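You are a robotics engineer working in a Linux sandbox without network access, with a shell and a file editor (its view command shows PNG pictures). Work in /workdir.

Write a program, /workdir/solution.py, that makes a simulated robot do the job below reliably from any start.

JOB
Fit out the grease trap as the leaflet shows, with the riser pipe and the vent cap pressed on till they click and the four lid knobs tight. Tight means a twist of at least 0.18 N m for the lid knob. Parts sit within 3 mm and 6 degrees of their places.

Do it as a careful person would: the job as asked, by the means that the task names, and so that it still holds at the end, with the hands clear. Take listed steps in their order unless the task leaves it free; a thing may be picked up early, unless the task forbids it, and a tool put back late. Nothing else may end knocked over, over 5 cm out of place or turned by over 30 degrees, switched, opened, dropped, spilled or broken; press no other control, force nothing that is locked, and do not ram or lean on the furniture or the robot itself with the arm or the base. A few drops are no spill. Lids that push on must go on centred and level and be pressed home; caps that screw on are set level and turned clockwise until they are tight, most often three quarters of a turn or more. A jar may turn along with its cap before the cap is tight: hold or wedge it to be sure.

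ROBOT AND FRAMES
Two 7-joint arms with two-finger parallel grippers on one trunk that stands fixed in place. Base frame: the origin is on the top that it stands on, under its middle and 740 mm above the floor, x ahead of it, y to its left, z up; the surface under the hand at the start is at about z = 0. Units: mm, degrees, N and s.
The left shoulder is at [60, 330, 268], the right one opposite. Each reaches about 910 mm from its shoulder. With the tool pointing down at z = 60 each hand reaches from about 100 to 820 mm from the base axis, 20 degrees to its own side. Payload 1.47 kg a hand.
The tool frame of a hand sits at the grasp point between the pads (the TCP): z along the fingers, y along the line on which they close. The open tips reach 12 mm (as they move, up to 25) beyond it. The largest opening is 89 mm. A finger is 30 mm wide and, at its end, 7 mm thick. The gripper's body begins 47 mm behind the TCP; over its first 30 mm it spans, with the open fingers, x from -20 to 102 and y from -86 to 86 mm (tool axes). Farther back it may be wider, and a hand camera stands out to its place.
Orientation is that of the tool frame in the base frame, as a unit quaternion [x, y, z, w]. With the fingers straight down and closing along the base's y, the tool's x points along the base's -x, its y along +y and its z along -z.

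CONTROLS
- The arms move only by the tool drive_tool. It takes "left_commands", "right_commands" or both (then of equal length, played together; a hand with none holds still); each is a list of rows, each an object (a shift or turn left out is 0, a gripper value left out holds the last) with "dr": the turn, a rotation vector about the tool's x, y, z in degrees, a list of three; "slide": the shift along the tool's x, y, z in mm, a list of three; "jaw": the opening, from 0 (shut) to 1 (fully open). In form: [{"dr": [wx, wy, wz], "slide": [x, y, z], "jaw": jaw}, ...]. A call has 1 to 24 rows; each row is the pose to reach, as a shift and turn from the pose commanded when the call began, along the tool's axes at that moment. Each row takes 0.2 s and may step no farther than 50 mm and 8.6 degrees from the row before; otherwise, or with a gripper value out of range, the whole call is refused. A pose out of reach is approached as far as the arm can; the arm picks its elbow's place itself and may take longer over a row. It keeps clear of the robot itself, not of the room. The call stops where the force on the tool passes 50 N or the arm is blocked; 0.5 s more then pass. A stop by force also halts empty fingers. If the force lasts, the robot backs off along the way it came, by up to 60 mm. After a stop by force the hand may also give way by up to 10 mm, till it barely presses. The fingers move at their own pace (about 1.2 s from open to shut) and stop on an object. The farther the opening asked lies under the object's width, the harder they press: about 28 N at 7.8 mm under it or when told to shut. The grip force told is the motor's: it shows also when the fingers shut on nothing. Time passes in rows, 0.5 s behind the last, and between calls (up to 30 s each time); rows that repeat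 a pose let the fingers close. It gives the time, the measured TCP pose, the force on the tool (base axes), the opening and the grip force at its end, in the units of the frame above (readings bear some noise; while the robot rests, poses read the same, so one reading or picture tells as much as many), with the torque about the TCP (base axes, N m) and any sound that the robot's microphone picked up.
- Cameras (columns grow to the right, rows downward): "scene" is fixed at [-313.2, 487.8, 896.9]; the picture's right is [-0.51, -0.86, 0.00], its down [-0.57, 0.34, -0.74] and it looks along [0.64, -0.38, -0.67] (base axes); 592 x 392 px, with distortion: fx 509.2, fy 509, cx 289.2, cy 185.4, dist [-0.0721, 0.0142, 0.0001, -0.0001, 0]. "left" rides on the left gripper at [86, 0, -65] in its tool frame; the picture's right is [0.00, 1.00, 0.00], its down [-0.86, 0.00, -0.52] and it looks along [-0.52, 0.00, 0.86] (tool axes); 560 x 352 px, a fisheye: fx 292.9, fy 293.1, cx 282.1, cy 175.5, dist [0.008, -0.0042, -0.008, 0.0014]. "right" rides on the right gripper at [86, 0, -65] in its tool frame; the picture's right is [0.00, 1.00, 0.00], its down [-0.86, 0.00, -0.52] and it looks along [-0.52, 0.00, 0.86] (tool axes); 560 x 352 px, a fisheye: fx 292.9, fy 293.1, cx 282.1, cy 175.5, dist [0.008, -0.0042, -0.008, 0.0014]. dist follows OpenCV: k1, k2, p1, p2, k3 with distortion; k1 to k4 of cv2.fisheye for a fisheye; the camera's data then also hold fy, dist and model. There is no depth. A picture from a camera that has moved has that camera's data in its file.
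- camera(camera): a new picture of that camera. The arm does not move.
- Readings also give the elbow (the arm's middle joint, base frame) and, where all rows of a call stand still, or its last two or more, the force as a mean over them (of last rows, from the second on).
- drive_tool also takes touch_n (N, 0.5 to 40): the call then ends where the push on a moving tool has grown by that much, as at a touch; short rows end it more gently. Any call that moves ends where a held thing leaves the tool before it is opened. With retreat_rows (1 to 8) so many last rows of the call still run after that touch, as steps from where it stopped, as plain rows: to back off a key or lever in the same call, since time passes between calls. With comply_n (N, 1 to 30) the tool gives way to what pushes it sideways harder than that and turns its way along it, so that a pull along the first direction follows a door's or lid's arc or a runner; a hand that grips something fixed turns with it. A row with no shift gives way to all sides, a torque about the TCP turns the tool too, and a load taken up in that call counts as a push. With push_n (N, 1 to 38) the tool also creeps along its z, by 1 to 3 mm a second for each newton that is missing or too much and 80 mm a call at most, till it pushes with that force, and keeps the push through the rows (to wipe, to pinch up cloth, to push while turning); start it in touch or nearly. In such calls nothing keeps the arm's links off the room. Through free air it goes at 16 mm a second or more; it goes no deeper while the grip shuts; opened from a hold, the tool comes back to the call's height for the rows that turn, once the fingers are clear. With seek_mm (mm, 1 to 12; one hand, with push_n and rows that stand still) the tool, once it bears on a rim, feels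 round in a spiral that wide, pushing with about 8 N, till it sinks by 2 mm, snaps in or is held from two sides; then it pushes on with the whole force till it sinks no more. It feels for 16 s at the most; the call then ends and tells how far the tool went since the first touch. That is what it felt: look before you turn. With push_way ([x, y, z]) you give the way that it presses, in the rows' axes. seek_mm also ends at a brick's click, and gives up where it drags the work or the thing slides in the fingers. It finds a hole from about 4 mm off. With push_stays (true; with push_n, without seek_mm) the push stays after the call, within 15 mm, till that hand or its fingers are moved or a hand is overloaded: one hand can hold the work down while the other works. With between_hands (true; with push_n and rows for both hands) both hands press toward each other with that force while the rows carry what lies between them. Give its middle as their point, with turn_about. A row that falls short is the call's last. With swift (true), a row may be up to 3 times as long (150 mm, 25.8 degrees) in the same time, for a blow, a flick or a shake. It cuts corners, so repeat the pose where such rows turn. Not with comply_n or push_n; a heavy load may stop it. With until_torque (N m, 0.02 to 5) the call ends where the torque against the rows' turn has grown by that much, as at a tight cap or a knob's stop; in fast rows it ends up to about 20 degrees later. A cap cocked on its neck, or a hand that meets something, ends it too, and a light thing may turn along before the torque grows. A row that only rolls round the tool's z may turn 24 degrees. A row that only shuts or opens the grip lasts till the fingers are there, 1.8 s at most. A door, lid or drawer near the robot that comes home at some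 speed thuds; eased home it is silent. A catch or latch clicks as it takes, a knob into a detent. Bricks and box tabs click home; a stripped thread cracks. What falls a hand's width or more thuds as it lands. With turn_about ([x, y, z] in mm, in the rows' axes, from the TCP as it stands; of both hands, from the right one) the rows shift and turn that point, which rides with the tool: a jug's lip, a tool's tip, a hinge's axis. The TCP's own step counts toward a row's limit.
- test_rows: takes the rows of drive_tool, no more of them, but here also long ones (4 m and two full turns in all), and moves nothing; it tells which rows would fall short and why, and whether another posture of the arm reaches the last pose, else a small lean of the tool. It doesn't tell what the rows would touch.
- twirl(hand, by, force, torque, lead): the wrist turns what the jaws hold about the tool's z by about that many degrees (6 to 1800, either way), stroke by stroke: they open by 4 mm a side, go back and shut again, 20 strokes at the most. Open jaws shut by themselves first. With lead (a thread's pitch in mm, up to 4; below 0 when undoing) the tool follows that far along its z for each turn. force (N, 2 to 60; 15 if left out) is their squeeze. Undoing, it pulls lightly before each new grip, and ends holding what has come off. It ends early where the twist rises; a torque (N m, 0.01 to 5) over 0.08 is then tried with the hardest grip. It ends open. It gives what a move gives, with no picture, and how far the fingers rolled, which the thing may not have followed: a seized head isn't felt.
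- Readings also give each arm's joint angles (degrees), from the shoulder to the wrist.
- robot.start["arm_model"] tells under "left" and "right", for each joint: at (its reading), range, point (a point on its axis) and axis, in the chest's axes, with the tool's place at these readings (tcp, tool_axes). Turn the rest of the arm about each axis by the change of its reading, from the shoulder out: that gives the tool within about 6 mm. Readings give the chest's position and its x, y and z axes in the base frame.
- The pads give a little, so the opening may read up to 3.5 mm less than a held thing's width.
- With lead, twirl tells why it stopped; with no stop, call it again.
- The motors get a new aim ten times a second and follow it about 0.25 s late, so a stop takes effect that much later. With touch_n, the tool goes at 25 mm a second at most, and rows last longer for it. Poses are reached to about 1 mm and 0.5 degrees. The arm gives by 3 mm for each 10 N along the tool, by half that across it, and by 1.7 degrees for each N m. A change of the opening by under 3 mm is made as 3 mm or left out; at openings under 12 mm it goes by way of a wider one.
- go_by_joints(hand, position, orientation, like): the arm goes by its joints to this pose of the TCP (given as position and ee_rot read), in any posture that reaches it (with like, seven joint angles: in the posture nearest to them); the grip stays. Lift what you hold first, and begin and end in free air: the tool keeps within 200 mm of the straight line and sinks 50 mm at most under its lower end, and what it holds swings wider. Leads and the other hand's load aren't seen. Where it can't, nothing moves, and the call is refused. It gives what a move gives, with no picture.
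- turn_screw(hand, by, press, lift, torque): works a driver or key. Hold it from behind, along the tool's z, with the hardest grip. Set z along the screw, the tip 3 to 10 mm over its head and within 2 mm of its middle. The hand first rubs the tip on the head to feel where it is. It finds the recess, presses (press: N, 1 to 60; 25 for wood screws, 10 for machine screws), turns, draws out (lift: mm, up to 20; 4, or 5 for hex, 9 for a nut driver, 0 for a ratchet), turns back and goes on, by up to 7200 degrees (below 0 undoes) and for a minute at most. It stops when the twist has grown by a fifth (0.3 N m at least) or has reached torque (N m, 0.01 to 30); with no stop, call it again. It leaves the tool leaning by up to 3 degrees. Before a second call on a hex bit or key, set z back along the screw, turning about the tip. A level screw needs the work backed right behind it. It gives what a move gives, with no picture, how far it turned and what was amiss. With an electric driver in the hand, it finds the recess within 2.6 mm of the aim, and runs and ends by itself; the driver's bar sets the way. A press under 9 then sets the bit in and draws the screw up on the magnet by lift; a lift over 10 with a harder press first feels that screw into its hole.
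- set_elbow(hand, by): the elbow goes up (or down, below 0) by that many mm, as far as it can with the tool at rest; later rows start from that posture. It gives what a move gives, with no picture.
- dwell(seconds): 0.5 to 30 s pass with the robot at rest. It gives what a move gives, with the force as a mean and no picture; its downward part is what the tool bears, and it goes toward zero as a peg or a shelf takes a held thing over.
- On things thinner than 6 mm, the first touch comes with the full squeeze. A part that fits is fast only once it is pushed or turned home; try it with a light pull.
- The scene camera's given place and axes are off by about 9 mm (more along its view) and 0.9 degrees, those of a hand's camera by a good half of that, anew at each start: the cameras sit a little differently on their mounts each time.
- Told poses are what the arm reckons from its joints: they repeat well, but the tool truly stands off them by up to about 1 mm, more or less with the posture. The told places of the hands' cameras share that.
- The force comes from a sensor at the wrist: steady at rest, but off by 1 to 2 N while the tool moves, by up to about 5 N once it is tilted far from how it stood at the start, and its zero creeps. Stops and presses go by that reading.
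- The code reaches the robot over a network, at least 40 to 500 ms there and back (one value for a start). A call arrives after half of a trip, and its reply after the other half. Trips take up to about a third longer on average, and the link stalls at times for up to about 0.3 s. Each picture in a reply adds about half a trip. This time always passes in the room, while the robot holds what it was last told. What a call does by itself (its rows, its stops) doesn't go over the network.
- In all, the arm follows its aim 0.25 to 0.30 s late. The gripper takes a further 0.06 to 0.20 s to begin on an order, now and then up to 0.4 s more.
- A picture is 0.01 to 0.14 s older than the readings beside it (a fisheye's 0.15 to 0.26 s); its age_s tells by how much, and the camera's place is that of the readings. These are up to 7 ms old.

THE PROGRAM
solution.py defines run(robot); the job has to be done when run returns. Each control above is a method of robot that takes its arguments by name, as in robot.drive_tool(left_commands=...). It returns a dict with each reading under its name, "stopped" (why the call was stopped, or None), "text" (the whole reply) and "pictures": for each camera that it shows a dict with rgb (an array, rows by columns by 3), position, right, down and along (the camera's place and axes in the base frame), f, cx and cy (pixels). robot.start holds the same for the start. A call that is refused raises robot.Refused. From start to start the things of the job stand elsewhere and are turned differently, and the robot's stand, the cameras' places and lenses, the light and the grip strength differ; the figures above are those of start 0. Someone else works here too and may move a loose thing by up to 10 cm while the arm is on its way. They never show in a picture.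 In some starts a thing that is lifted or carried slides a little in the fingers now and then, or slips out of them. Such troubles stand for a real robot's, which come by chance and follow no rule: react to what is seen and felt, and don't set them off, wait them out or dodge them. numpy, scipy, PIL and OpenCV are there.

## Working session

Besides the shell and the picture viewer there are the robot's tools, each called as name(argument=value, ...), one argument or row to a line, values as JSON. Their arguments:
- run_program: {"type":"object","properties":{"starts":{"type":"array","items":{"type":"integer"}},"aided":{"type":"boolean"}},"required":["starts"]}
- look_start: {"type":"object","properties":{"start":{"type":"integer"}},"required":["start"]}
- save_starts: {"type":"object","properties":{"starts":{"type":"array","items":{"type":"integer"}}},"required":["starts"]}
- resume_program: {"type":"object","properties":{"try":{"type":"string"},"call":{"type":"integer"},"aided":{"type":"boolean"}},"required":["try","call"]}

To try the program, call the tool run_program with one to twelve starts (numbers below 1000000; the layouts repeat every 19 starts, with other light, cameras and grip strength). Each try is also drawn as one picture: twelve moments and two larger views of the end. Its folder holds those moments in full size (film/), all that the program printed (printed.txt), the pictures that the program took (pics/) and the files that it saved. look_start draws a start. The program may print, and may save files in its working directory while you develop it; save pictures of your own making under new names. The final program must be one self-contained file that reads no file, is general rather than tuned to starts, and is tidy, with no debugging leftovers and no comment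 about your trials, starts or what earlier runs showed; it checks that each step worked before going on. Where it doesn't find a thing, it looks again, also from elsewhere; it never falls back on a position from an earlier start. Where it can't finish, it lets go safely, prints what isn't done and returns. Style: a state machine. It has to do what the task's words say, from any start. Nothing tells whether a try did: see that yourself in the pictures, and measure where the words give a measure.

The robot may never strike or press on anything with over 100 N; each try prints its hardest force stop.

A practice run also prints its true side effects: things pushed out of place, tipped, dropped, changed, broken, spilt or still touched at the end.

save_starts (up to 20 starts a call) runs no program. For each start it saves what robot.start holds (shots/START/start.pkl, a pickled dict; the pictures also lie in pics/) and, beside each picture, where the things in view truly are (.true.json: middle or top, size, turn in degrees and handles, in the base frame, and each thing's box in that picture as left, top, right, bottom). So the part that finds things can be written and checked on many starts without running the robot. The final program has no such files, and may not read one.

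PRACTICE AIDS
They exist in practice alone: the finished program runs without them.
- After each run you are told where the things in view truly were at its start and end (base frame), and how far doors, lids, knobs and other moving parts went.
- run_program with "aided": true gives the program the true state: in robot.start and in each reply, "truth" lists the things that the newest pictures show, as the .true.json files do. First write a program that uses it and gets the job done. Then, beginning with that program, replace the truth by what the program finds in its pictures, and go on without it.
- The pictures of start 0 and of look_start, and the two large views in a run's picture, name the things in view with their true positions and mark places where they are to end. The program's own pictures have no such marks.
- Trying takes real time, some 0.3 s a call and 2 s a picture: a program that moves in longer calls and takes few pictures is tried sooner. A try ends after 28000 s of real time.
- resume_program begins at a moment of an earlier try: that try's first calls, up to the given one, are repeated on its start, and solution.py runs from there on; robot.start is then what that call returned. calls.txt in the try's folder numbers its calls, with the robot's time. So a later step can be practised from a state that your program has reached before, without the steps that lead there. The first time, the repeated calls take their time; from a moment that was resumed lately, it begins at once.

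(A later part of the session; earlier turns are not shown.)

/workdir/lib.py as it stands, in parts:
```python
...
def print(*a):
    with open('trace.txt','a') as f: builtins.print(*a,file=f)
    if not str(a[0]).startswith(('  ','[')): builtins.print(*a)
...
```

```bash
cd /workdir && wc -l src/*.py && cat src/j_plan.py
```

```text
   104 src/a_geom.py
   161 src/b_shapes.py
   105 src/c_arm.py
   224 src/d_view.py
   100 src/e_fit.py
   204 src/f_parts.py
   303 src/g_find.py
   171 src/h_scene.py
   126 src/i_hand.py
   415 src/j_plan.py
    59 src/k_move.py
   319 src/l_eyes.py
   418 src/m_job.py
  2709 total


# ---------------------------------------------------------------------------
# Planning: grips, vantage points and routes that keep clear
# ---------------------------------------------------------------------------

CRUISE = (185.0, 160.0, 142.0)      # heights at which the hand's or its load's lowest point travels
LINK_RADIUS = 56.0
LEAST_GAP, ROUTE_GAP = 2.5, 22.0
MOST_STRAIN = 6.5
PICK_MARGINS, PLACE_MARGINS = (19, 9), (11, 7)      # how much wider than a part the fingers open, the best choice first
# The room that the robot keeps free around its own stand.
KEPT_FREE = [cylinder(radius, z, x, y) for y in (-330, 330) for radius, z, x in (
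    (64, (30, 230), 60), (62, (90, 165), 68), (67, (33, 95), 76), (59, (24, 33), 76), (53, (15, 24), 76))]
KEPT_FREE += [cylinder(63, (0, 100)), box((-115, 90), 45, (65, 125))]


@lru_cache(maxsize=None)
def gripper_skin(opening, step):
    return skin(fingers(opening) + PALM, step)


def hand_skin(opening, step, load=None):
    """Points on the gripper and on its load, a pair of a model and its pose in the tool's frame."""
    points = gripper_skin(round(opening), step)
    return points if load is None else np.vstack([points, apply(load[1], load[0].skin)])


def lowest(tool, points):
    return (points @ tool[2, :3]).min() + tool[2, 3]


def from_stand(point):
    return np.hypot(point[0] - 60, abs(point[1]) - 330)


def is_cramped(tool):
    return from_stand(tool[:3, 3]) < 130


def backed(tool):
    """Where the fingers come straight down to; askew or by a stand, they go on from there along their length."""
    return tool @ shift(z=-28 * (abs(tool[2, 1]) > 0.07 or is_cramped(tool)))


def forearm(joint_points):
    """Points along the arm from the elbow to the flange."""
    elbow, wrist, flange = (joint_points[..., k, :] for k in (3, 4, 6))
    return np.concatenate([np.linspace(elbow, wrist, 7), np.linspace(wrist, flange, 4)])


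@dataclass
class Reach:
    """A tool pose near the work, with the pose straight above it at which the hand arrives."""
    tool: np.ndarray
    above: np.ndarray
    posture: np.ndarray
    opening: float
    cost: float


@dataclass
class Transfer:
    thing: Thing
    hand: "Hand"
    grip: Grip
    pick: Reach
    place: Reach
    seat: np.ndarray = None         # None where the part is only set down, to be taken anew
    release: float = 0.0

    @property
    def goal(self):
        return self.place.tool @ inv(self.grip.tool)

    @property
    def cost(self):
        return self.grip.cost + self.pick.cost + self.place.cost + 0.5 * self.hand.parked


class Planner:
    def __init__(self, scene, hands):
        self.scene, self.hands = scene, hands
        self.refused = []           # pairs of a hand and a pose that it would not go to
        self.strokes = []           # pairs of a part's place and the way in which it was dragged from there

    def obstacles(self, hand, without=(), idle_parked=True):
        other, = (other for other in self.hands if other is not hand)
        q = REST if idle_parked else other.joints
        tool, points, _ = (values[0] for values in other.arm.forward(q))
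        links = [rod(points[a], points[b], LINK_RADIUS + 12) for a, b in ((0, 3), (3, 4))]
        links += [rod(points[4], apply(tool, (0, 0, 25)), 110), cylinder(LINK_RADIUS + 12, (170, 420), *points[0, :2])]
        return self.scene.obstacles(without) + KEPT_FREE + links

    def was_refused(self, hand, T):
        near = [other for who, other in self.refused if who is hand and np.linalg.norm(T[:3, 3] - other[:3, 3]) < 50]
        return len(near) > 2 or any(np.linalg.norm(rotvec(inv(T) @ other)) < 35 for other in near)

    def posture(self, hand, q, poses, obstacles):
        """The posture in which the arm ends when it goes from q through the poses, and the strain on the way."""
        path = [q]
        for T in poses:
            (q,), (reached,) = hand.arm.solve(T, q)
            if not reached or not hand.arm.allowed(q):
                return None, np.inf
            path.append(q)
        links = forearm(hand.arm.forward(np.array(path))[1])
        if min(clearance(links, obstacles, 99), links[..., 2].min()) < LINK_RADIUS + 8:
            return None, np.inf
        return q, max(hand.arm.strain(step) for step in path)

    def gap(self, tool, openings, obstacles):
        """The gripper's least distance from the obstacles on its way straight down to tool."""
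        points = apply(tool, np.vstack([hand_skin(opening, 8) for opening in openings]))
        is_tip = (points - tool[:3, 3]) @ tool[:3, 2] > -20
        tips, body = (min(part[:, 2].min(), clearance(part, self.scene.boards, 30)) for part in (points[is_tip], points[~is_tip]))
        gap = min(clearance(points, obstacles, 20), 3 * tips - 1.5, body - 4)
        if gap > 0:
            coarse = apply(tool, hand_skin(openings[0], 16))
            back = (backed(tool) - tool)[:3, 3]
            ways = [back + z * UP for z in (0, 25, 55, 95, 140)]
            if back.any() and not is_cramped(tool):
                ways += [z * UP for z in (25, 55, 95, 140)]
            gap = clearance(np.array([coarse + way for way in ways]), obstacles, gap)
        return gap

    def best_reach(self, hand, tools, openings, obstacles, load=None):
        """The easiest of the tool poses to come straight down to, or None.

        openings lists the choices, the best first, as pairs of the opening on the way and the one that holds."""
        options = []
        for tool in tools:
            wrist = apply(tool, (0, 0, -246)) - hand.arm.shoulder
            if np.linalg.norm(wrist) > 730:
                continue
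            for rank, choice in enumerate(openings):
                gap = self.gap(tool, choice, obstacles)
                if gap > LEAST_GAP:
                    twisted = abs(wrap(bearing(tool) - heading(wrist)))
                    crowded = ramp(from_stand(apply(tool, NOMINAL_MOUNT[:3, 3])), 220, 140)
                    options.append((2 * rank + 14 / gap + 8 * abs(tool[2, 1]) + 3 * crowded, twisted / 200, tool, choice))
                    break
        found = []
        for cost, twisted, tool, choice in sorted(options, key=lambda option: option[0] + option[1]):
            if len(found) > 5 or any(reach.cost < cost + twisted + 0.3 for reach in found):
                break
            foot = backed(tool) if is_cramped(tool) else tool
            bottom = lowest(foot, hand_skin(choice[1], 16, load))
            heights = [raised(foot, max(cruise - bottom, 45)) for cruise in CRUISE]
            for low in hand.arm.postures(tool)[:3]:
                for level, above in enumerate(heights):
                    posture, strain = self.posture(hand, low, [above], obstacles)
                    if strain < MOST_STRAIN and not self.was_refused(hand, above):
                        found.append(Reach(tool, above, posture, choice[0], cost + twisted + strain + level))
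                        break
        return min(found, key=lambda reach: reach.cost, default=None)

    def hold(self, hand, thing, grip, poses, margins):
        """The best reach that holds the thing by grip at one of the poses, or None."""
        return self.best_reach(hand, holding(thing, grip, poses), [grip.openings(margin) for margin in margins],
                               self.obstacles(hand, [thing]), (thing.model, inv(grip.tool)))

    def transfer(self, thing, start, goals, known, leans=(-180, 180)):
        """The easiest way for one hand to bring the thing from start to one of the goals, or None.

        known keeps the reaches that have been worked out in the scene as it is."""
        def hold(hand, grip, poses, margins):
            key = hand, grip, margins, np.array(poses).tobytes()
            if key not in known:
                known[key] = self.hold(hand, thing, grip, poses, margins)
            return known[key]

        best = None
        for grip in sorted(thing.part.grips, key=lambda grip: grip.cost):
            if best and best.cost < grip.cost + 2.5:
                break
            from_above = any(abs(wrap(tilt(goal) + sign * grip.lean)) <= 95 for goal in goals for sign in (-1, 1))
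            if not from_above or not leans[0] <= grip.lean <= leans[1]:
                continue
            for hand in self.hands:
                ends = [([start], PICK_MARGINS), (goals, PLACE_MARGINS)]
                if all(hold(hand, grip, *end) for end in (ends if start is thing.pose else ends[::-1])):
                    option = Transfer(thing, hand, grip, *(hold(hand, grip, *end) for end in ends))
                    best = option if best is None or option.cost < best.cost else best
        return best

    def to_seat(self, thing, plan_for):
        """The first transfer that plan_for gives for the thing's free seats, with the seat noted, or None."""
        tank, seats = self.scene.tank.pose, self.scene.free_seats(thing)
        for release in thing.part.releases:
            plan = plan_for([tank @ raised(seat, thing.part.slack / 2 + release) for seat in seats])
            if plan:
                seat = min(seats, key=lambda seat: np.linalg.norm((tank @ seat - plan.goal)[:3, 3]))
                return replace(plan, seat=seat, release=release)
        return None

    def onward(self, plan, to_seat):
        """The plan made anew for the load as it now sits in the fingers: to a seat, a free spot, or back."""
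        hand, thing = plan.hand, plan.thing
        grip = replace(plan.grip, tool=inv(hand.load_pose))

        def plan_for(goals):
            place = self.hold(hand, thing, grip, goals, PLACE_MARGINS)
            return place and Transfer(thing, hand, grip, plan.pick, place)

        return (to_seat and self.to_seat(thing, plan_for)
                or plan_for([pose(spot) @ rest for spot in self.scene.free_spots(thing, 6) for rest in thing.part.rests[0]])
                or plan_for([plan.pick.tool @ inv(plan.grip.tool)]))

    def direct(self, thing, start, known):
        return self.to_seat(thing, lambda seats: self.transfer(thing, start, seats, known, thing.part.leans))

    def aside(self, thing, known, away_from=None):
        """A transfer to a free spot from which the thing can go on, or None."""
        rests = thing.part.rests
        spots = [pose(spot) for spot in self.scene.free_spots(thing)
                 if away_from is None or np.linalg.norm(spot - away_from.centre) > thing.model.radius + 200]
        for rank, attitudes in enumerate(rests):
            better = [T for group in rests[:rank] for T in group] if tilt(attitudes[0]) > 135 else rests[0][:min(rank, 1)]
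            plans = []
            for spot, attitude in itertools.product(spots, attitudes):
                goal = spot @ attitude
                plan = self.transfer(thing, thing.pose, [goal], known)
                if plan and (away_from or self.direct(thing, goal, known)
                             or any(self.transfer(thing, goal, [spot @ T], known) for T in better)):
                    plans.append(plan)
                if len(plans) == 3:
                    break
            if plans:
                return min(plans, key=lambda plan: plan.cost + np.linalg.norm(plan.goal[:3, 3] - thing.centre) / 80)
        return None

    def next_transfer(self, thing):
        known = {}
        return self.direct(thing, thing.pose, known) or self.aside(thing, known)

    def in_the_way(self, thing, plan_for):
        """A loose part that has to go before plan_for finds a plan for the thing, or None."""
        poses = {other: other.pose for other in sorted(self.scene.neighbours(thing), key=lambda other: other.name in SLOT_X)}
        try:
            for other in poses:
                other.pose = None
                if plan_for(thing):
                    return other
            return None
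        finally:
            for other, T in poses.items():
                other.pose = T

    def way_out(self, hand):
        """The least shift that brings the load and the fingers out from under whatever overhangs them."""
        if is_cramped(hand.aim):
            return (backed(hand.aim) - hand.aim)[:3, 3]
        load, solids = apply(hand.aim @ hand.load_pose, hand.load.model.skin), self.scene.solids([hand.load])
        points = apply(hand.aim, hand.skin(12)) + 10 * UP
        for way in np.vstack([np.zeros(3)] + [ring(radius, 0, count=16)[:, :3] for radius in (20, 40, 70)]):
            if not any(solid.hides(load + way + 30 * UP, load[0] + 1e5 * UP, 3 if way.any() else -1.5).any() for solid in solids):
                if not way.any() or clearance(np.array([points + way / 2, points + way]), solids) > 0:
                    return way
        return np.zeros(3)

    def slides(self, thing):
        """Shifts that would bring a fallen thing more into the open, the best first: pairs of a slid and a rolled share."""
        solids = self.scene.obstacles([thing, *self.scene.named("knob"), *self.scene.named("cap")])
        body, handle = apply(thing.pose, thing.model.skin), apply(thing.pose, thing.model.paint)
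        least = min(clearance(body, solids + self.scene.boards), 0) - 1
        tried = [way for place, way in self.strokes if np.linalg.norm(place - thing.centre) < 5]

        def worth(way):
            above = np.array([handle + way + z * UP for z in (20, 60, 100)])
            gaps = [clearance(above, [solid], 150) for solid in solids + KEPT_FREE] + [self.scene.inland(handle + way).min()]
            grippable = any(self.gap(tool, grip.openings(PICK_MARGINS[-1]), solids) > LEAST_GAP + 0.7
                            for grip in thing.part.grips for tool in holding(thing, grip, [pose(way) @ thing.pose]))
            return grippable - np.sum(np.exp(-np.array(gaps) / 30))

        def is_open(way):
            stays_up = thing.centre[2] < RIM or box(120, 82, 999).moved(self.scene.tank.pose).distance(thing.centre + way) < 0
            return (stays_up and all(angle_between(way, other) > 40 for other in tried)
                    and clearance(np.array([body + way / 2, body + way]), solids + self.scene.boards) > least)

        if is_rolling(thing):
            along, across = unit(thing.pose[:3, 2] * (1, 1, 0)), unit(np.cross(UP, thing.pose[:3, 2]))
            moves = [(slid * along, rolled * across) for slid in (0, -20, 20, -45, 45) for rolled in (0, -12, 12)][1:]
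        else:
            moves = [(slid, np.zeros(3)) for length in (45, 22, 9) for slid in ring(length, 0, count=16)[:, :3]]
        moves = [(worth(slid + rolled), slid, rolled) for slid, rolled in moves if is_open(slid + rolled)]
        present = worth(np.zeros(3))
        return [move[1:] for move in sorted(moves, key=lambda move: -move[0]) if move[0] > present + 0.06]

    def nudge(self, thing):
        """A hand, a reach that sets its shut fingers on the thing, and a stroke that draws it into the open; or None."""
        middle, sides = thing.model.middle, (0,) if thing.part.symmetry == ROUND else (0, -40, 40)
        points = apply(thing.pose, [middle + (0, y, z * middle[2]) for z in (0, -0.6, 0.6) for y in sides])
        points[:, 2] = apply(thing.pose, thing.model.skin)[:, 2].max() + 1
        stances = (((0, -25, 25), (0,)), ((0, -25, 25), (-25, 25)), ((-45, -60, 45), (0, -30, 30)))
        for (leans, rolls), (slid, rolled) in itertools.product(stances, self.slides(thing)[:6]):
            stroke = slid + 2 * rolled      # a part rolls half as far as the fingers go
            tools = [tool_pose(point - rolled / 2, yaw, lean) @ turn(x=roll)
                     @ shift(-13 * np.sign(lean), -6 * np.sign(roll), -tip_depth(0))
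                     for point, yaw, lean, roll in itertools.product(points, range(0, 360, 30), leans, rolls)]
            solids = self.scene.obstacles([thing])
            tools = [tool for tool in tools if all(self.gap(T, (0,), solids) > LEAST_GAP for T in (tool, pose(stroke) @ tool))]
            for hand in self.hands:
                obstacles = self.obstacles(hand, [thing])
                reach = self.best_reach(hand, tools, [(0, 0)], obstacles + moved(obstacles, pose(-stroke)))
                if reach:
                    return hand, reach, stroke
        return None

    def from_above(self, thing, point, openings):
        """A hand and a reach that bring the finger tips straight down on a point of a seated thing."""
        tip = apply(thing.pose, point) + tip_depth(openings[1]) * UP
        tools = [tool_pose(tip, bearing(self.scene.tank.pose) + yaw) for yaw in range(0, 360, 15)]
        options = [(hand, self.best_reach(hand, tools, [openings], self.obstacles(hand, [thing]))) for hand in self.hands]
        return min((option for option in options if option[1]), default=(None, None),
                   key=lambda option: option[1].cost + 1.5 * option[0].parked)

    def vantages(self, thing, hands, count, farther=0.0):
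        """One of the hands, and poses for it with their postures, that show the thing well from several sides."""
        others, choices = self.scene.solids([thing]), []
        for hand in hands:
            points, obstacles = hand.skin(16), self.obstacles(hand)
            options = []
            for yaw, pitch in itertools.product(range(0, 360, 30), (0, 18, -18)):
                tool = tool_pose((0, 0, 0), yaw, pitch)
                eye = tool @ hand.camera.mount
                way = eye[:3, :3] @ unit((0, -0.12, 1))
                needed = (CRUISE[-1] + 8 - lowest(tool, points) + eye[2, 3] - thing.centre[2]) / -way[2]
                tool[:3, 3] = thing.centre - way * (max(needed, 130 + 1.1 * thing.model.radius) + farther) - eye[:3, 3]
                if np.linalg.norm(apply(tool, (0, 0, -246)) - hand.arm.shoulder) < 720 and not self.was_refused(hand, tool):
                    view = View(hand.camera, None, tool, hand.opening)
                    worth = view_worth(thing.model, thing.pose, view, others)
                    options.append((worth * (1 if pitch == 0 else 0.8), tool, view.eye[:3, 3]))
            chosen = []
            for worth, tool, eye in sorted(options, key=lambda option: -option[0]):
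                if worth == 0 or len(chosen) == count:
                    break
                if all(angle_between(eye - thing.centre, other[3] - thing.centre) > 33 for other in chosen):
                    if clearance(apply(tool, points), obstacles, 30) > 25:
                        chosen += [(worth, tool, q, eye) for q in hand.arm.postures(tool)[:1]
                                   if self.posture(hand, q, [], obstacles)[1] < 2.5]
            choices.append((sum(option[0] for option in chosen) * (0.8 if hand.parked else 1), hand, chosen))
        _, hand, chosen = max(choices, key=lambda choice: choice[0])
        return hand, [option[1:3] for option in chosen]

    def has_room(self, hand, way):
        """Whether the hand and its load can go straight along way."""
        points, obstacles = apply(hand.aim, hand.skin(16)), self.obstacles(hand, [hand.load], idle_parked=False)
        swept = points + np.linspace(0, 1, 9)[:, None, None] * way
        return clearance(swept, obstacles) > np.clip(clearance(points, obstacles) - 4, 5, ROUTE_GAP)

    def routes(self, hand, goal):
        """Lists of postures that lead to the posture goal with the arm, the hand and its load clear."""
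        obstacles = self.obstacles(hand, [hand.load], idle_parked=False)
        points, start = hand.skin(24), hand.joints

        def room(postures, solids):
            tools, joints, _ = hand.arm.forward(postures)
            least = clearance(forearm(joints), solids, LINK_RADIUS + 30) - LINK_RADIUS
            for tool in tools:
                least = clearance(apply(tool, points), solids, least)
            return least

        def level(postures):
            return min(lowest(tool, points) for tool in hand.arm.forward(postures)[0])

        def is_free(postures):
            return bool(level(postures) > floor and room(postures, far) > ROUTE_GAP and room(postures, near) > tight)

        def is_clear(a, b):
            path = np.linspace(a, b, int(np.abs(b - a).max() / 3) + 2)
            return is_free(path[::5]) and is_free(path)

        # Only what the two ends already lie close to may be passed more closely.
        near, far = [], []
        for solid in obstacles:
            (near if room([start, goal], [solid]) < ROUTE_GAP + 4 else far).append(solid)
        tight = min(ROUTE_GAP, room([start, goal], near) - 4)
        floor = min(CRUISE[-1] - 8, level([start, goal]) - 4)
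        if is_clear(start, goal):
            yield [goal]
        vias = hand.arm.waypoints(start, goal)
        height = hand.arm.forward(vias)[0][:, 2, 3] * bool(hand.load)
        onward, outward = [], []
        for via in vias[np.argsort(np.abs(vias - start).sum(axis=1) + np.abs(vias - goal).sum(axis=1) + height)]:
            if is_free([via]):
                reached, leads_on = is_clear(start, via), is_clear(via, goal)
                if reached and leads_on:
                    yield [via, goal]
                outward += [via] * reached
                onward += [via] * leads_on
        back = [hand.trail[:count] for count in range(1, len(hand.trail) + 1)]
        beginnings = [[via] for via in outward[:20]] + [way for way in back if all(map(is_clear, [start, *way], way))]
        for beginning, via in itertools.product(beginnings, onward[:20]):
            if is_clear(beginning[-1], via):
                yield [*beginning, via, goal]


def is_rolling(thing):
    return thing.part.symmetry == ROUND and abs(thing.pose[2, 2]) < 0.3


def holding(thing, grip, poses):
    """The tool poses from above that hold the thing by grip at one of the poses."""
    count = thing.part.symmetry
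    tools = [levelled(thing, T) @ turn(z=360 * k / count) @ grip.tool for T in poses for k in range(count)]
    return [tool for tool in tools if tool[2, 2] <= 0.1 and (abs(tool[2, 1]) < 0.3 or count != ROUND)]


def levelled(thing, T):
    """A round thing's pose, rolled about its axis so that its y is level."""
    if thing.part.symmetry != ROUND or abs(T[2, 2]) > 0.999:
        return T
    y = unit(np.cross(UP, T[:3, 2]))
    return pose(T[:3, 3], np.column_stack([np.cross(y, T[:3, 2]), y, T[:3, 2]]))
```

```bash
cd /workdir && cat src/m_job.py
```

```text
# ---------------------------------------------------------------------------
# The job, as a state machine
# ---------------------------------------------------------------------------

ORDER = ("riser", "inlet baffle", "outlet baffle", "basket", "lid", "knob", "cap")
TOUCH = 4.0                         # N
SNUG, FIRM = 0.3, 0.42              # N m; well over the twist asked for, since the wrist's reading is jumpy
MOST_SETBACKS, MOST_PLANS = 10, 16  # for one part


class State(Enum):
    SURVEY = auto()
    CHOOSE = auto()
    LOCATE = auto()
    PLAN = auto()
    DRAG = auto()
    PICK = auto()
    SET_DOWN = auto()
    INSERT = auto()
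    PRESS = auto()
    SCREW = auto()
    VERIFY = auto()
    RECOVER = auto()
    FINISH = auto()
    END = auto()


class Job:
    """Each state is a method of the same name that gives the next state."""

    def __init__(self, robot):
        self.troubles = (Setback, robot.Refused, ValueError)        # the last from a fit that had too little to go by
        self.scene = Scene()
        self.hands = [Hand(robot, name) for name in HANDS]
        self.planner = Planner(self.scene, self.hands)
        self.mover = Mover(self.planner)
        self.eyes = Eyes(self.mover)
        self.state = State.SURVEY
        self.thing = None           # the part at work
        self.transfer = self.nudge = None
        self.setbacks = self.plans = 0
        self.doubts = 0             # how many setbacks there were since it was last located
        self.found_seated = False   # whether it stood on its seat then
        self.tank_moved = False
        self.clicks = 0             # how many had been heard when it was picked up

    @property
    def clicked(self):
        return sum(hand.clicks for hand in self.hands) > self.clicks

    def run(self):
        while self.state is not State.END:
            trace('state', self)
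            try:
                self.state = getattr(self, self.state.name.lower())()
            except self.troubles as why:
                print(f"Setback in {self.state.name}: {why}")
                self.setbacks += 4 if isinstance(why, Bump) else 1
                self.tank_moved |= isinstance(why, TankMoved)
                self.state = State.RECOVER if self.setbacks <= MOST_SETBACKS else State.FINISH

    def survey(self):
        self.eyes.take_stock()
        for thing in self.scene.things:
            if thing.pose is None and thing.name != "knob":
                self.eyes.search(thing)
        return State.CHOOSE

    def choose(self):
        self.setbacks = self.plans = 0
        self.found_seated = False
        self.planner.refused.clear()
        self.planner.strokes.clear()
        to_do = [thing for name in ORDER for thing in self.scene.named(name) if not thing.done]
        if not to_do:
            return State.FINISH
        self.thing = min((thing for thing in to_do if thing.name == to_do[0].name), key=lambda thing: thing.pose is None)
        return State.LOCATE

    def locate(self):
        thing, tank = self.thing, self.scene.tank
        if tank.pose is None:
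            self.find(tank)
        self.find(thing)
        if thing.name == "lid" and thing.centre[2] < RIM:
            self.find(tank)         # once the lid is in the hand, it hides the tank
        # A part that could not be fastened as it stood on its seat is taken off and put on anew.
        thing.seat = None if self.found_seated else self.scene.seat_under(thing)
        self.found_seated, self.doubts = thing.seat is not None, 0
        return self.after_seating() if self.found_seated else State.PLAN

    def find(self, thing):
        if not (thing.pose is not None and self.eyes.inspect(thing)) and not self.eyes.search(thing):
            self.setbacks += 2
            raise Setback(f"the {thing.name} is nowhere to be seen")

    def plan(self):
        self.plans += 1
        if self.plans > MOST_PLANS:
            return State.FINISH
        thing, planner = self.thing, self.planner
        self.transfer = planner.next_transfer(thing) or self.make_room(planner.next_transfer)
        if self.transfer is None and (thing.name in ROUND_PARTS or tilt(thing.pose) > 10 or thing.centre[2] > RIM):
            self.nudge = planner.nudge(thing)
            if self.nudge:
                return State.DRAG
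            self.transfer = self.make_room(planner.nudge)
        if self.transfer is None:
            planner.refused.clear()
            raise Setback(f"no hand can take the {thing.name} as it lies")
        trace('plan', self.transfer)
        return State.PICK

    def make_room(self, plan_for):
        """A transfer that takes a loose part out of the way of the one at work, or None."""
        other = self.planner.in_the_way(self.thing, plan_for)
        if other is None:
            return None
        if not self.eyes.inspect(other):
            other.pose = None
            raise Setback(f"the {other.name} is no longer where it was")
        return self.planner.aside(other, {}, away_from=self.thing)

    def drag(self):
        """Draws a fallen part out of a corner in which no grip can be had."""
        thing, (hand, reach, way) = self.thing, self.nudge
        trace('drag', hand, (reach.tool[:3, 3], round(180 - tilt(reach.tool)), way))
        self.mover.go(hand, reach.above, reach.posture)
        self.planner.strokes.append((thing.centre, way))
        hand.open_to(0)
        self.lower(hand, raised(reach.tool, 15))
        hand.move(raised(reach.tool, -40), 5, touch_n=TOUCH)
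        swept = apply(hand.tool, hand.skin(8)) + np.linspace(0, 1, 3)[:, None, None] * way
        if hand.stopped and clearance(swept, self.scene.obstacles([thing])) > 0:
            hand.push_down(8, 3)
            hand.push_down(8, 15, way)
        trace('dragged', hand, (hand.tool[:3, 3], hand.force, hand.stopped))
        thing.pose, thing.lost = pose(way) @ thing.pose, True
        self.withdraw(hand)
        return State.LOCATE

    def pick(self):
        thing, hand, grip, reach = self.transfer.thing, self.transfer.hand, self.transfer.grip, self.transfer.pick
        self.planner.refused.append((hand, reach.above))
        self.mover.go(hand, reach.above, reach.posture)
        hand.open_to(reach.opening)
        top = apply(thing.pose, thing.model.skin)[:, 2].max()
        hover = max(15, top + 18 - apply(backed(reach.tool), (0, 0, tip_depth(reach.opening)))[2])
        self.lower(hand, raised(backed(reach.tool), hover))
        view = hand.look()
        T = self.eyes.confirm(thing, view)
        if T is None:
            raise Setback(f"the {thing.name} is no longer where it was")
        tool = T @ inv(thing.pose) @ reach.tool
        self.eyes.note(thing, T, [view])
        if distance(thing, thing.pose, reach.tool @ inv(grip.tool)) > 7:
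            raise Setback(f"the {thing.name} lies otherwise than planned for")
        hand.move(raised(backed(tool), hover))
        for goal in (backed(tool), tool):
            if not hand.is_at(goal) and not hand.move(goal, 10, touch_n=TOUCH) and not hand.is_at(goal):
                self.withdraw(hand)
                thing.lost = True
                raise Setback(f"the hand met something above the {thing.name}")
        hand.open_to(0)
        trace('gripped', hand, hand.opening)
        if abs(hand.opening - grip.width) > 4.5:
            hand.open_to(reach.opening)
            self.withdraw(hand)
            raise Setback(f"the fingers did not get the {thing.name} properly")
        hand.load, hand.load_pose = thing, inv(grip.tool)
        thing.seat, self.clicks = None, sum(hand.clicks for hand in self.hands)
        way = self.planner.way_out(hand)
        steps = [3 * UP, way, 27 * UP] if is_cramped(tool) else [10 * UP, way, 20 * UP] if way.any() else [30 * UP]
        if not all(hand.move(pose(step) @ hand.aim, 8, touch_n=18) for step in steps):
            self.check_load(hand)
            hand.move(tool, 10, touch_n=TOUCH)
            self.let_go(hand, reach.opening)
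            raise Setback(f"the {thing.name} does not come up freely")
        self.planner.refused.pop()
        self.lift(hand)
        return State.SET_DOWN if self.transfer.seat is None else State.INSERT

    def lift(self, hand):
        try:
            hand.rise()
        finally:
            self.check_load(hand)

    def lower(self, hand, goal):
        """Goes down to a pose in free air, ready to stop at a touch."""
        if not hand.move(goal, 20, touch_n=TOUCH + 2):
            self.check_load(hand)
            trouble = Setback if hand.stopped == OUT_OF_REACH else TankMoved
            raise trouble(f"the {hand.name} hand was stopped on its way down: {hand.stopped}")

    def check_load(self, hand):
        """Notes the loss of a thing that has slipped out of the fingers."""
        if hand.load and hand.opening < self.transfer.grip.width - 6:
            thing = hand.load
            thing.pose, thing.certainty, thing.lost = self.scene.landing(thing, hand.tool @ hand.load_pose), 0.0, True
            hand.load = None
            raise Setback(f"the {thing.name} slipped out of the fingers")

    def look_at_load(self, hand):
        view = hand.look()
        self.check_load(hand)
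        self.eyes.refit_load(hand, view)
        return View(view.camera, view.rgb, view.tool, view.opening, hand.load_solids)

    def let_go(self, hand, opening):
        hand.load.pose, hand.load = hand.tool @ hand.load_pose, None
        hand.open_to(opening)
        self.withdraw(hand)

    @staticmethod
    def withdraw(hand):
        if not hand.is_at(backed(hand.aim)):
            hand.move(backed(hand.aim), 10)
        hand.move(raised(hand.aim, 30), 10)
        hand.rise()

    def set_down(self):
        hand, reach = self.transfer.hand, self.transfer.place
        self.mover.go(hand, reach.above, reach.posture)
        self.look_at_load(hand)
        tool = self.transfer.goal @ inv(hand.load_pose)
        self.lower(hand, raised(tool, 25))
        hand.move(raised(tool, -5), 2, touch_n=2.5)
        self.check_load(hand)
        trace('set down', hand, (hand.tool[2, 3] - tool[2, 3]).round(1))
        self.let_go(hand, reach.opening + 4)
        return State.LOCATE

    def insert(self):
        thing, hand, reach = self.thing, self.transfer.hand, self.transfer.place
        tank, slack, entry = self.scene.tank, thing.part.slack, thing.part.entry - self.transfer.release
        seat = raised(self.transfer.seat, self.transfer.release)
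        seat = seat @ turn(z=bearing(inv(tank.pose @ seat) @ self.transfer.goal))

        def aim():
            """The tool's pose with the load in its seat, as a fresh look gives it."""
            view = self.look_at_load(hand)
            if thing.name != "lid":
                self.eyes.refit_tank([view])
            return tank.pose @ seat @ inv(hand.load_pose)

        def short():
            return hand.tool[2, 3] - tool[2, 3]

        def feel_down():
            hand.move(raised(tool, -3), 5, touch_n=TOUCH)
            self.check_load(hand)
            trace('inserted', hand, (short().round(1), hand.force))

        self.mover.go(hand, reach.above, reach.posture)
        tool = aim()
        hand.move(raised(tool, max(short(), entry + 12)))
        self.lower(hand, raised(tool, entry + 12))
        tool = aim()
        hand.move(raised(tool, entry + 5), 5, touch_n=TOUCH)
        feel_down()
        if short() > slack:
            tool = aim()
        if short() > max(slack, entry - 4):
            hand.move(raised(hand.aim, 5), 5)
            hand.move(raised(tool, entry + 4), 5, touch_n=TOUCH)
            feel_down()
        if short() > max(slack, entry - 4):
            hand.push_down(8, 3, seek_mm=4)
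            trace('sought', hand, (short().round(1), hand.force))
        before = [np.inf, np.inf]
        while slack < short() < min(entry - 2, before[-2] - 5):
            before.append(short())
            hand.push_down(10, 15, comply_n=3)
            trace('eased', hand, (short().round(1), hand.force))
        self.check_load(hand)
        if short() > slack:
            thing.certainty = 0.0
            raise Setback(f"the {thing.name} did not go in")
        if thing.name == "riser":
            hand.push_down(12)
            trace('pushed', hand, short().round(1))
        thing.seat = self.transfer.seat
        self.let_go(hand, reach.opening)
        return self.after_seating()

    def after_seating(self):
        return {"riser": State.PRESS, "cap": State.PRESS, "knob": State.SCREW}.get(self.thing.name, State.VERIFY)

    def come_down_on(self, thing, height, openings):
        """Brings a hand to hover over a seated part; gives the hand and the pose with the tips at that height on it."""
        tank = self.scene.tank
        thing.pose = tank.pose @ thing.seat
        hand, reach = self.planner.from_above(thing, (0, 0, height), openings)
        if hand is None:
            raise Setback(f"no hand can get at the {thing.name} from above")
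        self.mover.go(hand, reach.above, reach.posture)
        hand.open_to(openings[0])
        self.lower(hand, raised(reach.tool, 2 * thing.model.middle[2] - height + thing.part.slack + 14))
        view = hand.look()
        self.eyes.refit_tank([view])
        seated = thing.pose
        fits = []
        for rise in np.arange(0, thing.part.slack + 1, 4):
            thing.pose = raised(seated, rise)
            fits.append(self.eyes.refit(thing, [view], (2, 2, 5, 0, 0, 0)))
        thing.pose = seated
        if all(T is None or np.linalg.norm(T[:2, 3] - seated[:2, 3]) > 5 for T in fits):
            thing.seat = None
            raise Setback(f"the {thing.name} is not in its place")
        tool = pose(apply(seated, (0, 0, height + tip_depth(openings[1]))), reach.tool[:3, :3])
        hand.move(raised(tool, hand.aim[2, 3] - tool[2, 3]))
        return hand, tool

    def press(self):
        thing = self.thing
        opening = 25 if thing.name == "riser" else 0
        hand, tool = self.come_down_on(thing, 2 * thing.model.middle[2], (opening, opening))
        hand.move(raised(tool, -4), 5, touch_n=TOUCH)
        trace('press touch', hand, (hand.tool[2, 3] - tool[2, 3]).round(1))
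        for force in (14, 24, 32, 38, 42, 46):
            if force <= 38:
                hand.push_down(force, 6)
            else:
                hand.drive([{"slide": [0, 0, 1.2]}] * 4)
            trace('press', hand, (force, (hand.tool[2, 3] - tool[2, 3]).round(1), self.clicked, hand.force, hand.opening))
            if self.clicked or hand.stopped:
                break
        hand.move(raised(hand.tool, 25), 5)
        hand.rise()
        if not self.clicked:
            raise Setback(f"the {thing.name} did not click")
        return State.VERIFY

    def screw(self):
        thing = self.thing
        hand, tool = self.come_down_on(thing, 7, (44, 27))
        for _ in range(6):
            self.lower(hand, raised(hand.aim, tool[2, 3] + 3 - hand.aim[2, 3]))
            tight = hand.twirl(by=1800, force=20, torque=SNUG, lead=1.0)
            if hand.stopped:
                break
        trace('twirl', hand, (tight, (hand.tool[2, 3] - tool[2, 3]).round(1), hand.joints[6]))
        if tight:
            holds = [hand.twirl(by=45, force=20, torque=FIRM) for _ in range(2)]
            trace('twirl', hand, holds)
            tight = holds[-1] or hand.twirl(by=30, force=20, torque=SNUG)
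        trace('twist', hand)
        hand.open_to(44)
        self.withdraw(hand)
        if not tight:
            self.planner.refused.append((hand, hand.arrival))
            raise Setback("the knob is not tight")
        return State.VERIFY

    def verify(self):
        thing, tank = self.thing, self.scene.tank
        self.scene.put(tank, tank.pose)
        views = self.eyes.look_at(thing, 2 + bool(self.doubts))
        if thing.name != "lid":
            self.eyes.refit_tank(views)
        T = self.eyes.refit(thing, views, FREE)
        if T is None or not self.sits_right(T, views):
            raise Setback(f"the {thing.name} is not seen to sit right")
        thing.done = True
        if thing.name == "lid":
            self.scene.close_tank()
        return State.CHOOSE

    def sits_right(self, T, views):
        model = self.thing.model
        off = apply(T, model.middle) - self.thing.centre
        trace('verify', self.thing, (off, round(tilt(T), 1), round(mark_evidence(model, T, views, ()), 1)))
        return np.linalg.norm(off[:2]) < 5 and -5 < off[2] < 2.8 and tilt(T) < 7 and mark_evidence(model, T, views, ()) > -1

    def recover(self):
        for hand in self.hands:
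            self.lift(hand)
        if self.thing is None:
            return State.SURVEY
        if self.tank_moved:
            self.find(self.scene.tank)
            self.tank_moved = False
        if any(hand.load for hand in self.hands):
            to_seat = self.transfer.thing is self.thing and self.setbacks % 3 != 0
            self.transfer = self.planner.onward(self.transfer, to_seat) or self.transfer
            trace('plan', self.transfer)
            return State.SET_DOWN if self.transfer.seat is None else State.INSERT
        self.doubts += 1
        if self.thing.seat is not None:
            if self.doubts <= 1 + (self.thing.name in ROUND_PARTS):
                return self.after_seating()
            self.thing.seat, self.thing.certainty = None, 0.0
        self.thing.lost = True
        return State.LOCATE

    def finish(self):
        for hand, step in itertools.product(self.hands, (self.put_aside, self.put_straight_down, self.mover.park)):
            try:
                step(hand)
            except self.troubles as why:
                print(f"Setback in {self.state.name}: {why}")
        undone = [thing.name for name in ORDER for thing in self.scene.named(name) if not thing.done]
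        print("Not done: " + ", ".join(undone) if undone else "The grease trap is fitted out.")
        return State.END

    def put_aside(self, hand):
        plan = hand.load and self.planner.onward(self.transfer, to_seat=False)
        if plan:
            self.transfer = plan
            self.set_down()

    def put_straight_down(self, hand):
        if hand.load:
            hand.move(raised(hand.aim, -lowest(hand.aim, hand.skin(16))), 15, touch_n=TOUCH)
            self.let_go(hand, hand.opening + 12)
```

```bash
cd /workdir && python3 - <<'E'
import cv2,glob,numpy as np,os
fs=sorted(glob.glob('runs/053_start232/pics/*.png'))
print([os.path.basename(f)[:-4] for f in fs][-40:])
sel=[f for f in fs if int(os.path.basename(f)[:3]) in (70,74,79,205,208,234,237,244,247,251,254,257)]
ims=[]
for f in sel:
    im=cv2.imread(f); cv2.putText(im,os.path.basename(f),(4,16),0,0.55,(0,255,255),2); ims.append(im)
while len(ims)%3: ims.append(np.zeros_like(ims[0]))
cv2.imwrite('v.png',np.vstack([np.hstack(ims[i:i+3]) for i in range(0,len(ims),3)]))
E
```

```text
['153_right', '156_right', '160_right', '163_right', '166_right', '170_right', '173_right', '177_right', '180_right', '183_right', '186_right', '190_right', '193_right', '197_right', '200_right', '203_right', '207_right', '210_right', '213_right', '217_right', '220_right', '223_right', '227_right', '230_right', '233_right', '236_right', '239_right', '243_right', '246_right', '256_left', '264_left', '274_left', '277_left', '284_left', '288_left', '292_left', '295_left', '298_left', '301_left', '305_left']
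```

View /workdir/v.png

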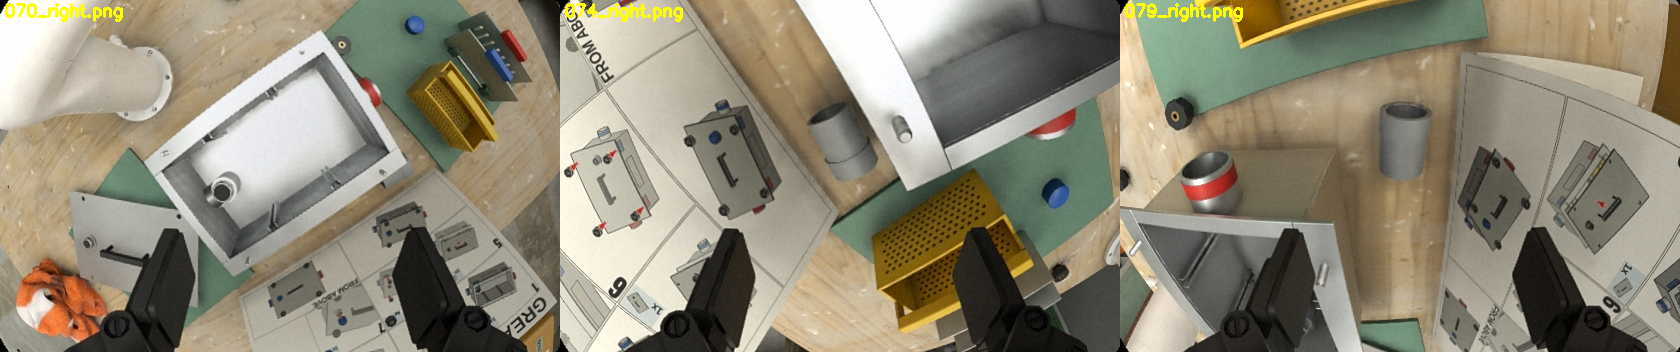

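```bash
cd /workdir && python3 - <<'E'
import cv2,glob,numpy as np,os
fs=sorted(glob.glob('runs/053_start232/pics/*.png'))
sel=[f for f in fs if int(os.path.basename(f)[:3]) in (86,91,95,98,239,243,246,274,277,284,288,292)]
ims=[]
for f in sel:
    im=cv2.imread(f); cv2.putText(im,os.path.basename(f),(4,16),0,0.55,(0,255,255),2); ims.append(im)
while len(ims)%3: ims.append(np.zeros_like(ims[0]))
cv2.imwrite('v.png',np.vstack([np.hstack(ims[i:i+3]) for i in range(0,len(ims),3)]))
E
sed -n 55,100p runs/053_start232/calls.txt | tr '\n' ';'; cat src/h_scene.py
```

```text
55 148.5 s dwell;56 149.0 s camera;57 153.6 s go_by_joints;58 155.9 s go_by_joints;59 157.4 s dwell;60 157.9 s camera;61 181.1 s go_by_joints;62 182.9 s drive_tool;63 189.7 s drive_tool;64 191.2 s dwell;65 191.7 s camera;66 194.1 s drive_tool;67 196.7 s go_by_joints;68 198.5 s drive_tool;69 200.0 s dwell;70 200.5 s camera;71 204.7 s go_by_joints;72 206.2 s dwell;73 206.7 s camera;74 208.7 s go_by_joints;75 210.2 s dwell;76 210.7 s camera;77 221.9 s go_by_joints;78 223.3 s dwell;79 223.8 s camera;80 227.5 s go_by_joints;81 229.0 s dwell;82 229.5 s camera;83 249.6 s go_by_joints;84 251.1 s dwell;85 251.6 s camera;86 255.3 s go_by_joints;87 256.7 s dwell;88 257.2 s camera;89 259.3 s go_by_joints;90 260.8 s dwell;91 261.3 s camera;92 272.5 s go_by_joints;93 274.0 s dwell;94 274.5 s camera;95 278.1 s go_by_joints;96 279.6 s dwell;97 280.2 s camera;98 299.3 s go_by_joints;99 300.8 s dwell;100 301.3 s camera;

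# ---------------------------------------------------------------------------
# What is known of the table
# ---------------------------------------------------------------------------

BOARD_TOP = 8.0
MOST_DEPTH = 3.0                    # how far into the ground a fit may put a part
STAND = ([cylinder(radius, z, 60, y) for y in (-330, 330) for radius, z in ((50, (0, 330)), (64, (0, 12)))]
         + [cylinder(48, (0, 85)), box((-100, 75), 30, (80, 110)), cylinder(17, (0, 900), -42)])
RACK = [box(9, (s * 35, s * 54), (0, 26)) for s in (-1, 1)]        # the posts between which a baffle stands on its board
STOCK = {"tank": 1, "lid": 1, "leaflet": 1, "inlet baffle": 1, "outlet baffle": 1, "basket": 1, "riser": 1, "knob": 4, "cap": 1}


@dataclass(eq=False)
class Thing:
    model: Model
    pose: np.ndarray = None         # None while its place isn't known
    seat: np.ndarray = None         # its pose in the tank's frame, once it is in its place
    done: bool = False
    certainty: float = 0.0          # the evidence that it lies that way round and not the other
    lost: bool = False              # it has fallen, and its pose only tells where to look first

    @property
    def name(self):
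        return self.model.name

    @property
    def part(self):
        return PARTS[self.name]

    @property
    def colour(self):
        return SIGNS[self.name][0].colour

    @property
    def centre(self):
        return apply(self.pose, self.model.middle)

    @property
    def solids(self):
        return moved(self.model.solids, self.pose)


def patches(mask, least_area, top):
    """Boxes of the given height over the larger patches of an overhead mask."""
    labels, count = ndimage.label(ndimage.binary_opening(mask, iterations=2))
    grid, found = plane_grid(0, CELL), []
    for label in range(1, count + 1):
        cells = grid[labels == label][:, :2]
        if len(cells) * CELL ** 2 > least_area:
            (x, y), (length, width), yaw = cv2.minAreaRect(cells.astype(np.float32))
            found.append(box(length / 2 + CELL / 2, width / 2 + CELL / 2, (0, top)).moved(flat(x, y, 0, yaw)))
    return found


class Scene:
    def __init__(self):
        self.things = [Thing(MODELS[name]) for name, count in STOCK.items() for _ in range(count)]
        self.tank = self.things[0]
        self.boards, self.racks = [], []
        self.clutter = [box((-60, 720), 960, (0, 135)), box((470, 720), 960, (0, 275))]     # until the table is surveyed
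        self.table = self.bare = np.zeros(plane_grid(0, CELL).shape[:2], bool)

    def named(self, name):
        return [thing for thing in self.things if thing.name == name]

    def solids(self, without=()):
        known = [thing for thing in self.things if thing.pose is not None and thing not in without]
        return STAND + self.racks + [solid for thing in known for solid in thing.solids]

    def obstacles(self, without=()):
        return self.solids(without) + self.clutter + ([] if self.tank.pose is None else moved(RAILS, self.tank.pose))

    def inland(self, points):
        """How far the points lie from the table's edge."""
        cells = plane_grid(0, CELL)[self.table][:, :2]
        return np.minimum(points[..., :2] - cells.min(axis=0), cells.max(axis=0) - points[..., :2]).min(axis=-1)

    def ground(self, point):
        if self.tank.name == "closed tank" and box(135, 96, (RIM - 10, 999)).moved(self.tank.pose).distance(point) < 0:
            return RIM + LID_THICKNESS
        if self.tank.pose is not None and box(122, 72, 999).moved(self.tank.pose).distance(point) < 0:
            return FLOOR
        on_board = any(board.distance(np.r_[point[:2], 1]) < 0 for board in self.boards)
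        return BOARD_TOP if on_board else 0.0

    def depth(self, thing, T):
        """How far a part would reach into the ground at T."""
        foot = min(apply(T, thing.model.skin), key=lambda point: point[2])
        return max(0.0, self.ground(foot) - foot[2]) * (thing.name in PARTS)

    def admits(self, thing, T):
        """Whether a part could lie at T without reaching into the ground or the leaflet."""
        sheets = [solid for leaflet in self.named("leaflet") if leaflet.pose is not None for solid in leaflet.solids]
        inside = thing.name in PARTS and clearance(apply(T, thing.model.skin), sheets) < -2 * MOST_DEPTH
        return self.depth(thing, T) < MOST_DEPTH and not inside

    def landing(self, thing, T):
        """Where a thing that falls straight down from T first meets something."""
        points, solids = apply(T, thing.model.skin), self.solids([thing])
        height = points[:, 2].min()
        drops = (drop for drop in np.arange(0, height, 4) if clearance(points - drop * UP, solids) < 0)
        return raised(T, -next(drops, height))

    def close_tank(self):
        """From here on the tank, its lid and what is under the lid count as one thing."""
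        self.tank.model = MODELS["closed tank"]
        self.things = [thing for thing in self.things if thing.seat is None]

    def put(self, thing, T):
        """Notes a thing's pose; what sits in the tank goes with the tank."""
        thing.pose = T
        for other in self.things if thing is self.tank else ():
            if other.seat is not None:
                other.pose = T @ other.seat

    def neighbours(self, thing):
        """The loose parts around a thing, the nearest first."""
        apart = {other: clearance(apply(other.pose, other.model.skin), thing.solids, 140) for other in self.things
                 if other is not thing and other.name in PARTS and other.pose is not None and other.seat is None}
        return sorted((other for other in apart if apart[other] < 140), key=apart.get)

    def free_seats(self, thing):
        taken = [other.seat[:2, 3] for other in self.named(thing.name) if other.seat is not None and other is not thing]
        return [seat for seat in thing.part.seats if all(np.linalg.norm(seat[:2, 3] - xy) > 20 for xy in taken)]

    def seat_under(self, thing):
        """The seat on which a round part already stands, or None."""
        upright = min(tilt(thing.pose), 180 - tilt(thing.pose)) < 7 if thing.name == "riser" else tilt(thing.pose) < 15
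        for seat in self.free_seats(thing) if thing.name in ROUND_PARTS and upright else ():
            off = thing.centre - apply(self.tank.pose @ seat, thing.model.middle)
            if np.linalg.norm(off[:2]) < 5 and abs(off[2]) < thing.part.slack + 3:
                return seat
        return None

    def map_table(self, views):
        """Finds the table's extent, its bare wood, the green boards and any cloth on it."""
        masks = [view.clear_pixels(STAND) for view in views]
        grid = plane_grid(0, CELL)
        share, seen = overhead(views, masks, ["wood", "green", "orange"], 0)
        evidence = (share - 0.45) * seen
        across = best_run(evidence[(grid[:, 0, 0] > -30) & (grid[:, 0, 0] < 220)].sum(axis=0))
        self.table = np.zeros(share.shape, bool)
        self.table[best_run(evidence[:, across].sum(axis=1)), across] = True
        level = evidence[:, across].sum(axis=1) / (seen[:, across].sum(axis=1) + 1)
        far_edge = (level - np.roll(level, 4) < -0.14) & (grid[:, 0, 0] > 620)      # more wood may stand behind it
        self.table[np.cumsum(far_edge) > 0] = False
        shares = {colour: cv2.blur(overhead(views, masks, [colour], z)[0], (3, 3)) * self.table
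                  for colour, z in (("wood", 0), ("green", BOARD_TOP), ("orange", 30))}
        self.bare = shares["wood"] + shares["green"] > 0.35
        self.boards = patches(shares["green"] > 0.4, 3000, BOARD_TOP)
        self.clutter = patches(shares["orange"] > 0.4, 2500, 90)

    def free_spots(self, thing, count=50):
        """Level places with room around the thing; the near, roomy ones far from the table's edge come first."""
        grid = plane_grid(0, CELL)[::4, ::4]
        room = (ndimage.distance_transform_edt(self.bare) * CELL)[::4, ::4] + 30
        for solid in self.obstacles([thing]):
            room = np.minimum(room, np.min([solid.distance(grid + z * UP) for z in (4, 60, 115)], axis=0))
        for board in self.boards:
            outside = Solid(board.frame, board.half + 999 * UP).distance(grid)
            room, grid[outside < 0, 2] = np.minimum(room, np.abs(outside)), BOARD_TOP
        size, inland = thing.model.radius, self.inland(grid)
        worth = np.minimum(room - size, 50) + 0.3 * np.minimum(inland, 280) - 0.3 * np.linalg.norm(grid - thing.centre, axis=-1)
        worth[(room < size + 10) | (inland < max(110, size + 30)) | (grid[..., 0] < 130)] = -np.inf
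        spots = []
        while len(spots) < count and np.isfinite(worth.max()):
            spots.append(grid[np.unravel_index(worth.argmax(), worth.shape)])
            worth[np.linalg.norm(grid - spots[-1], axis=-1) < 55] = -np.inf
        return spots
```

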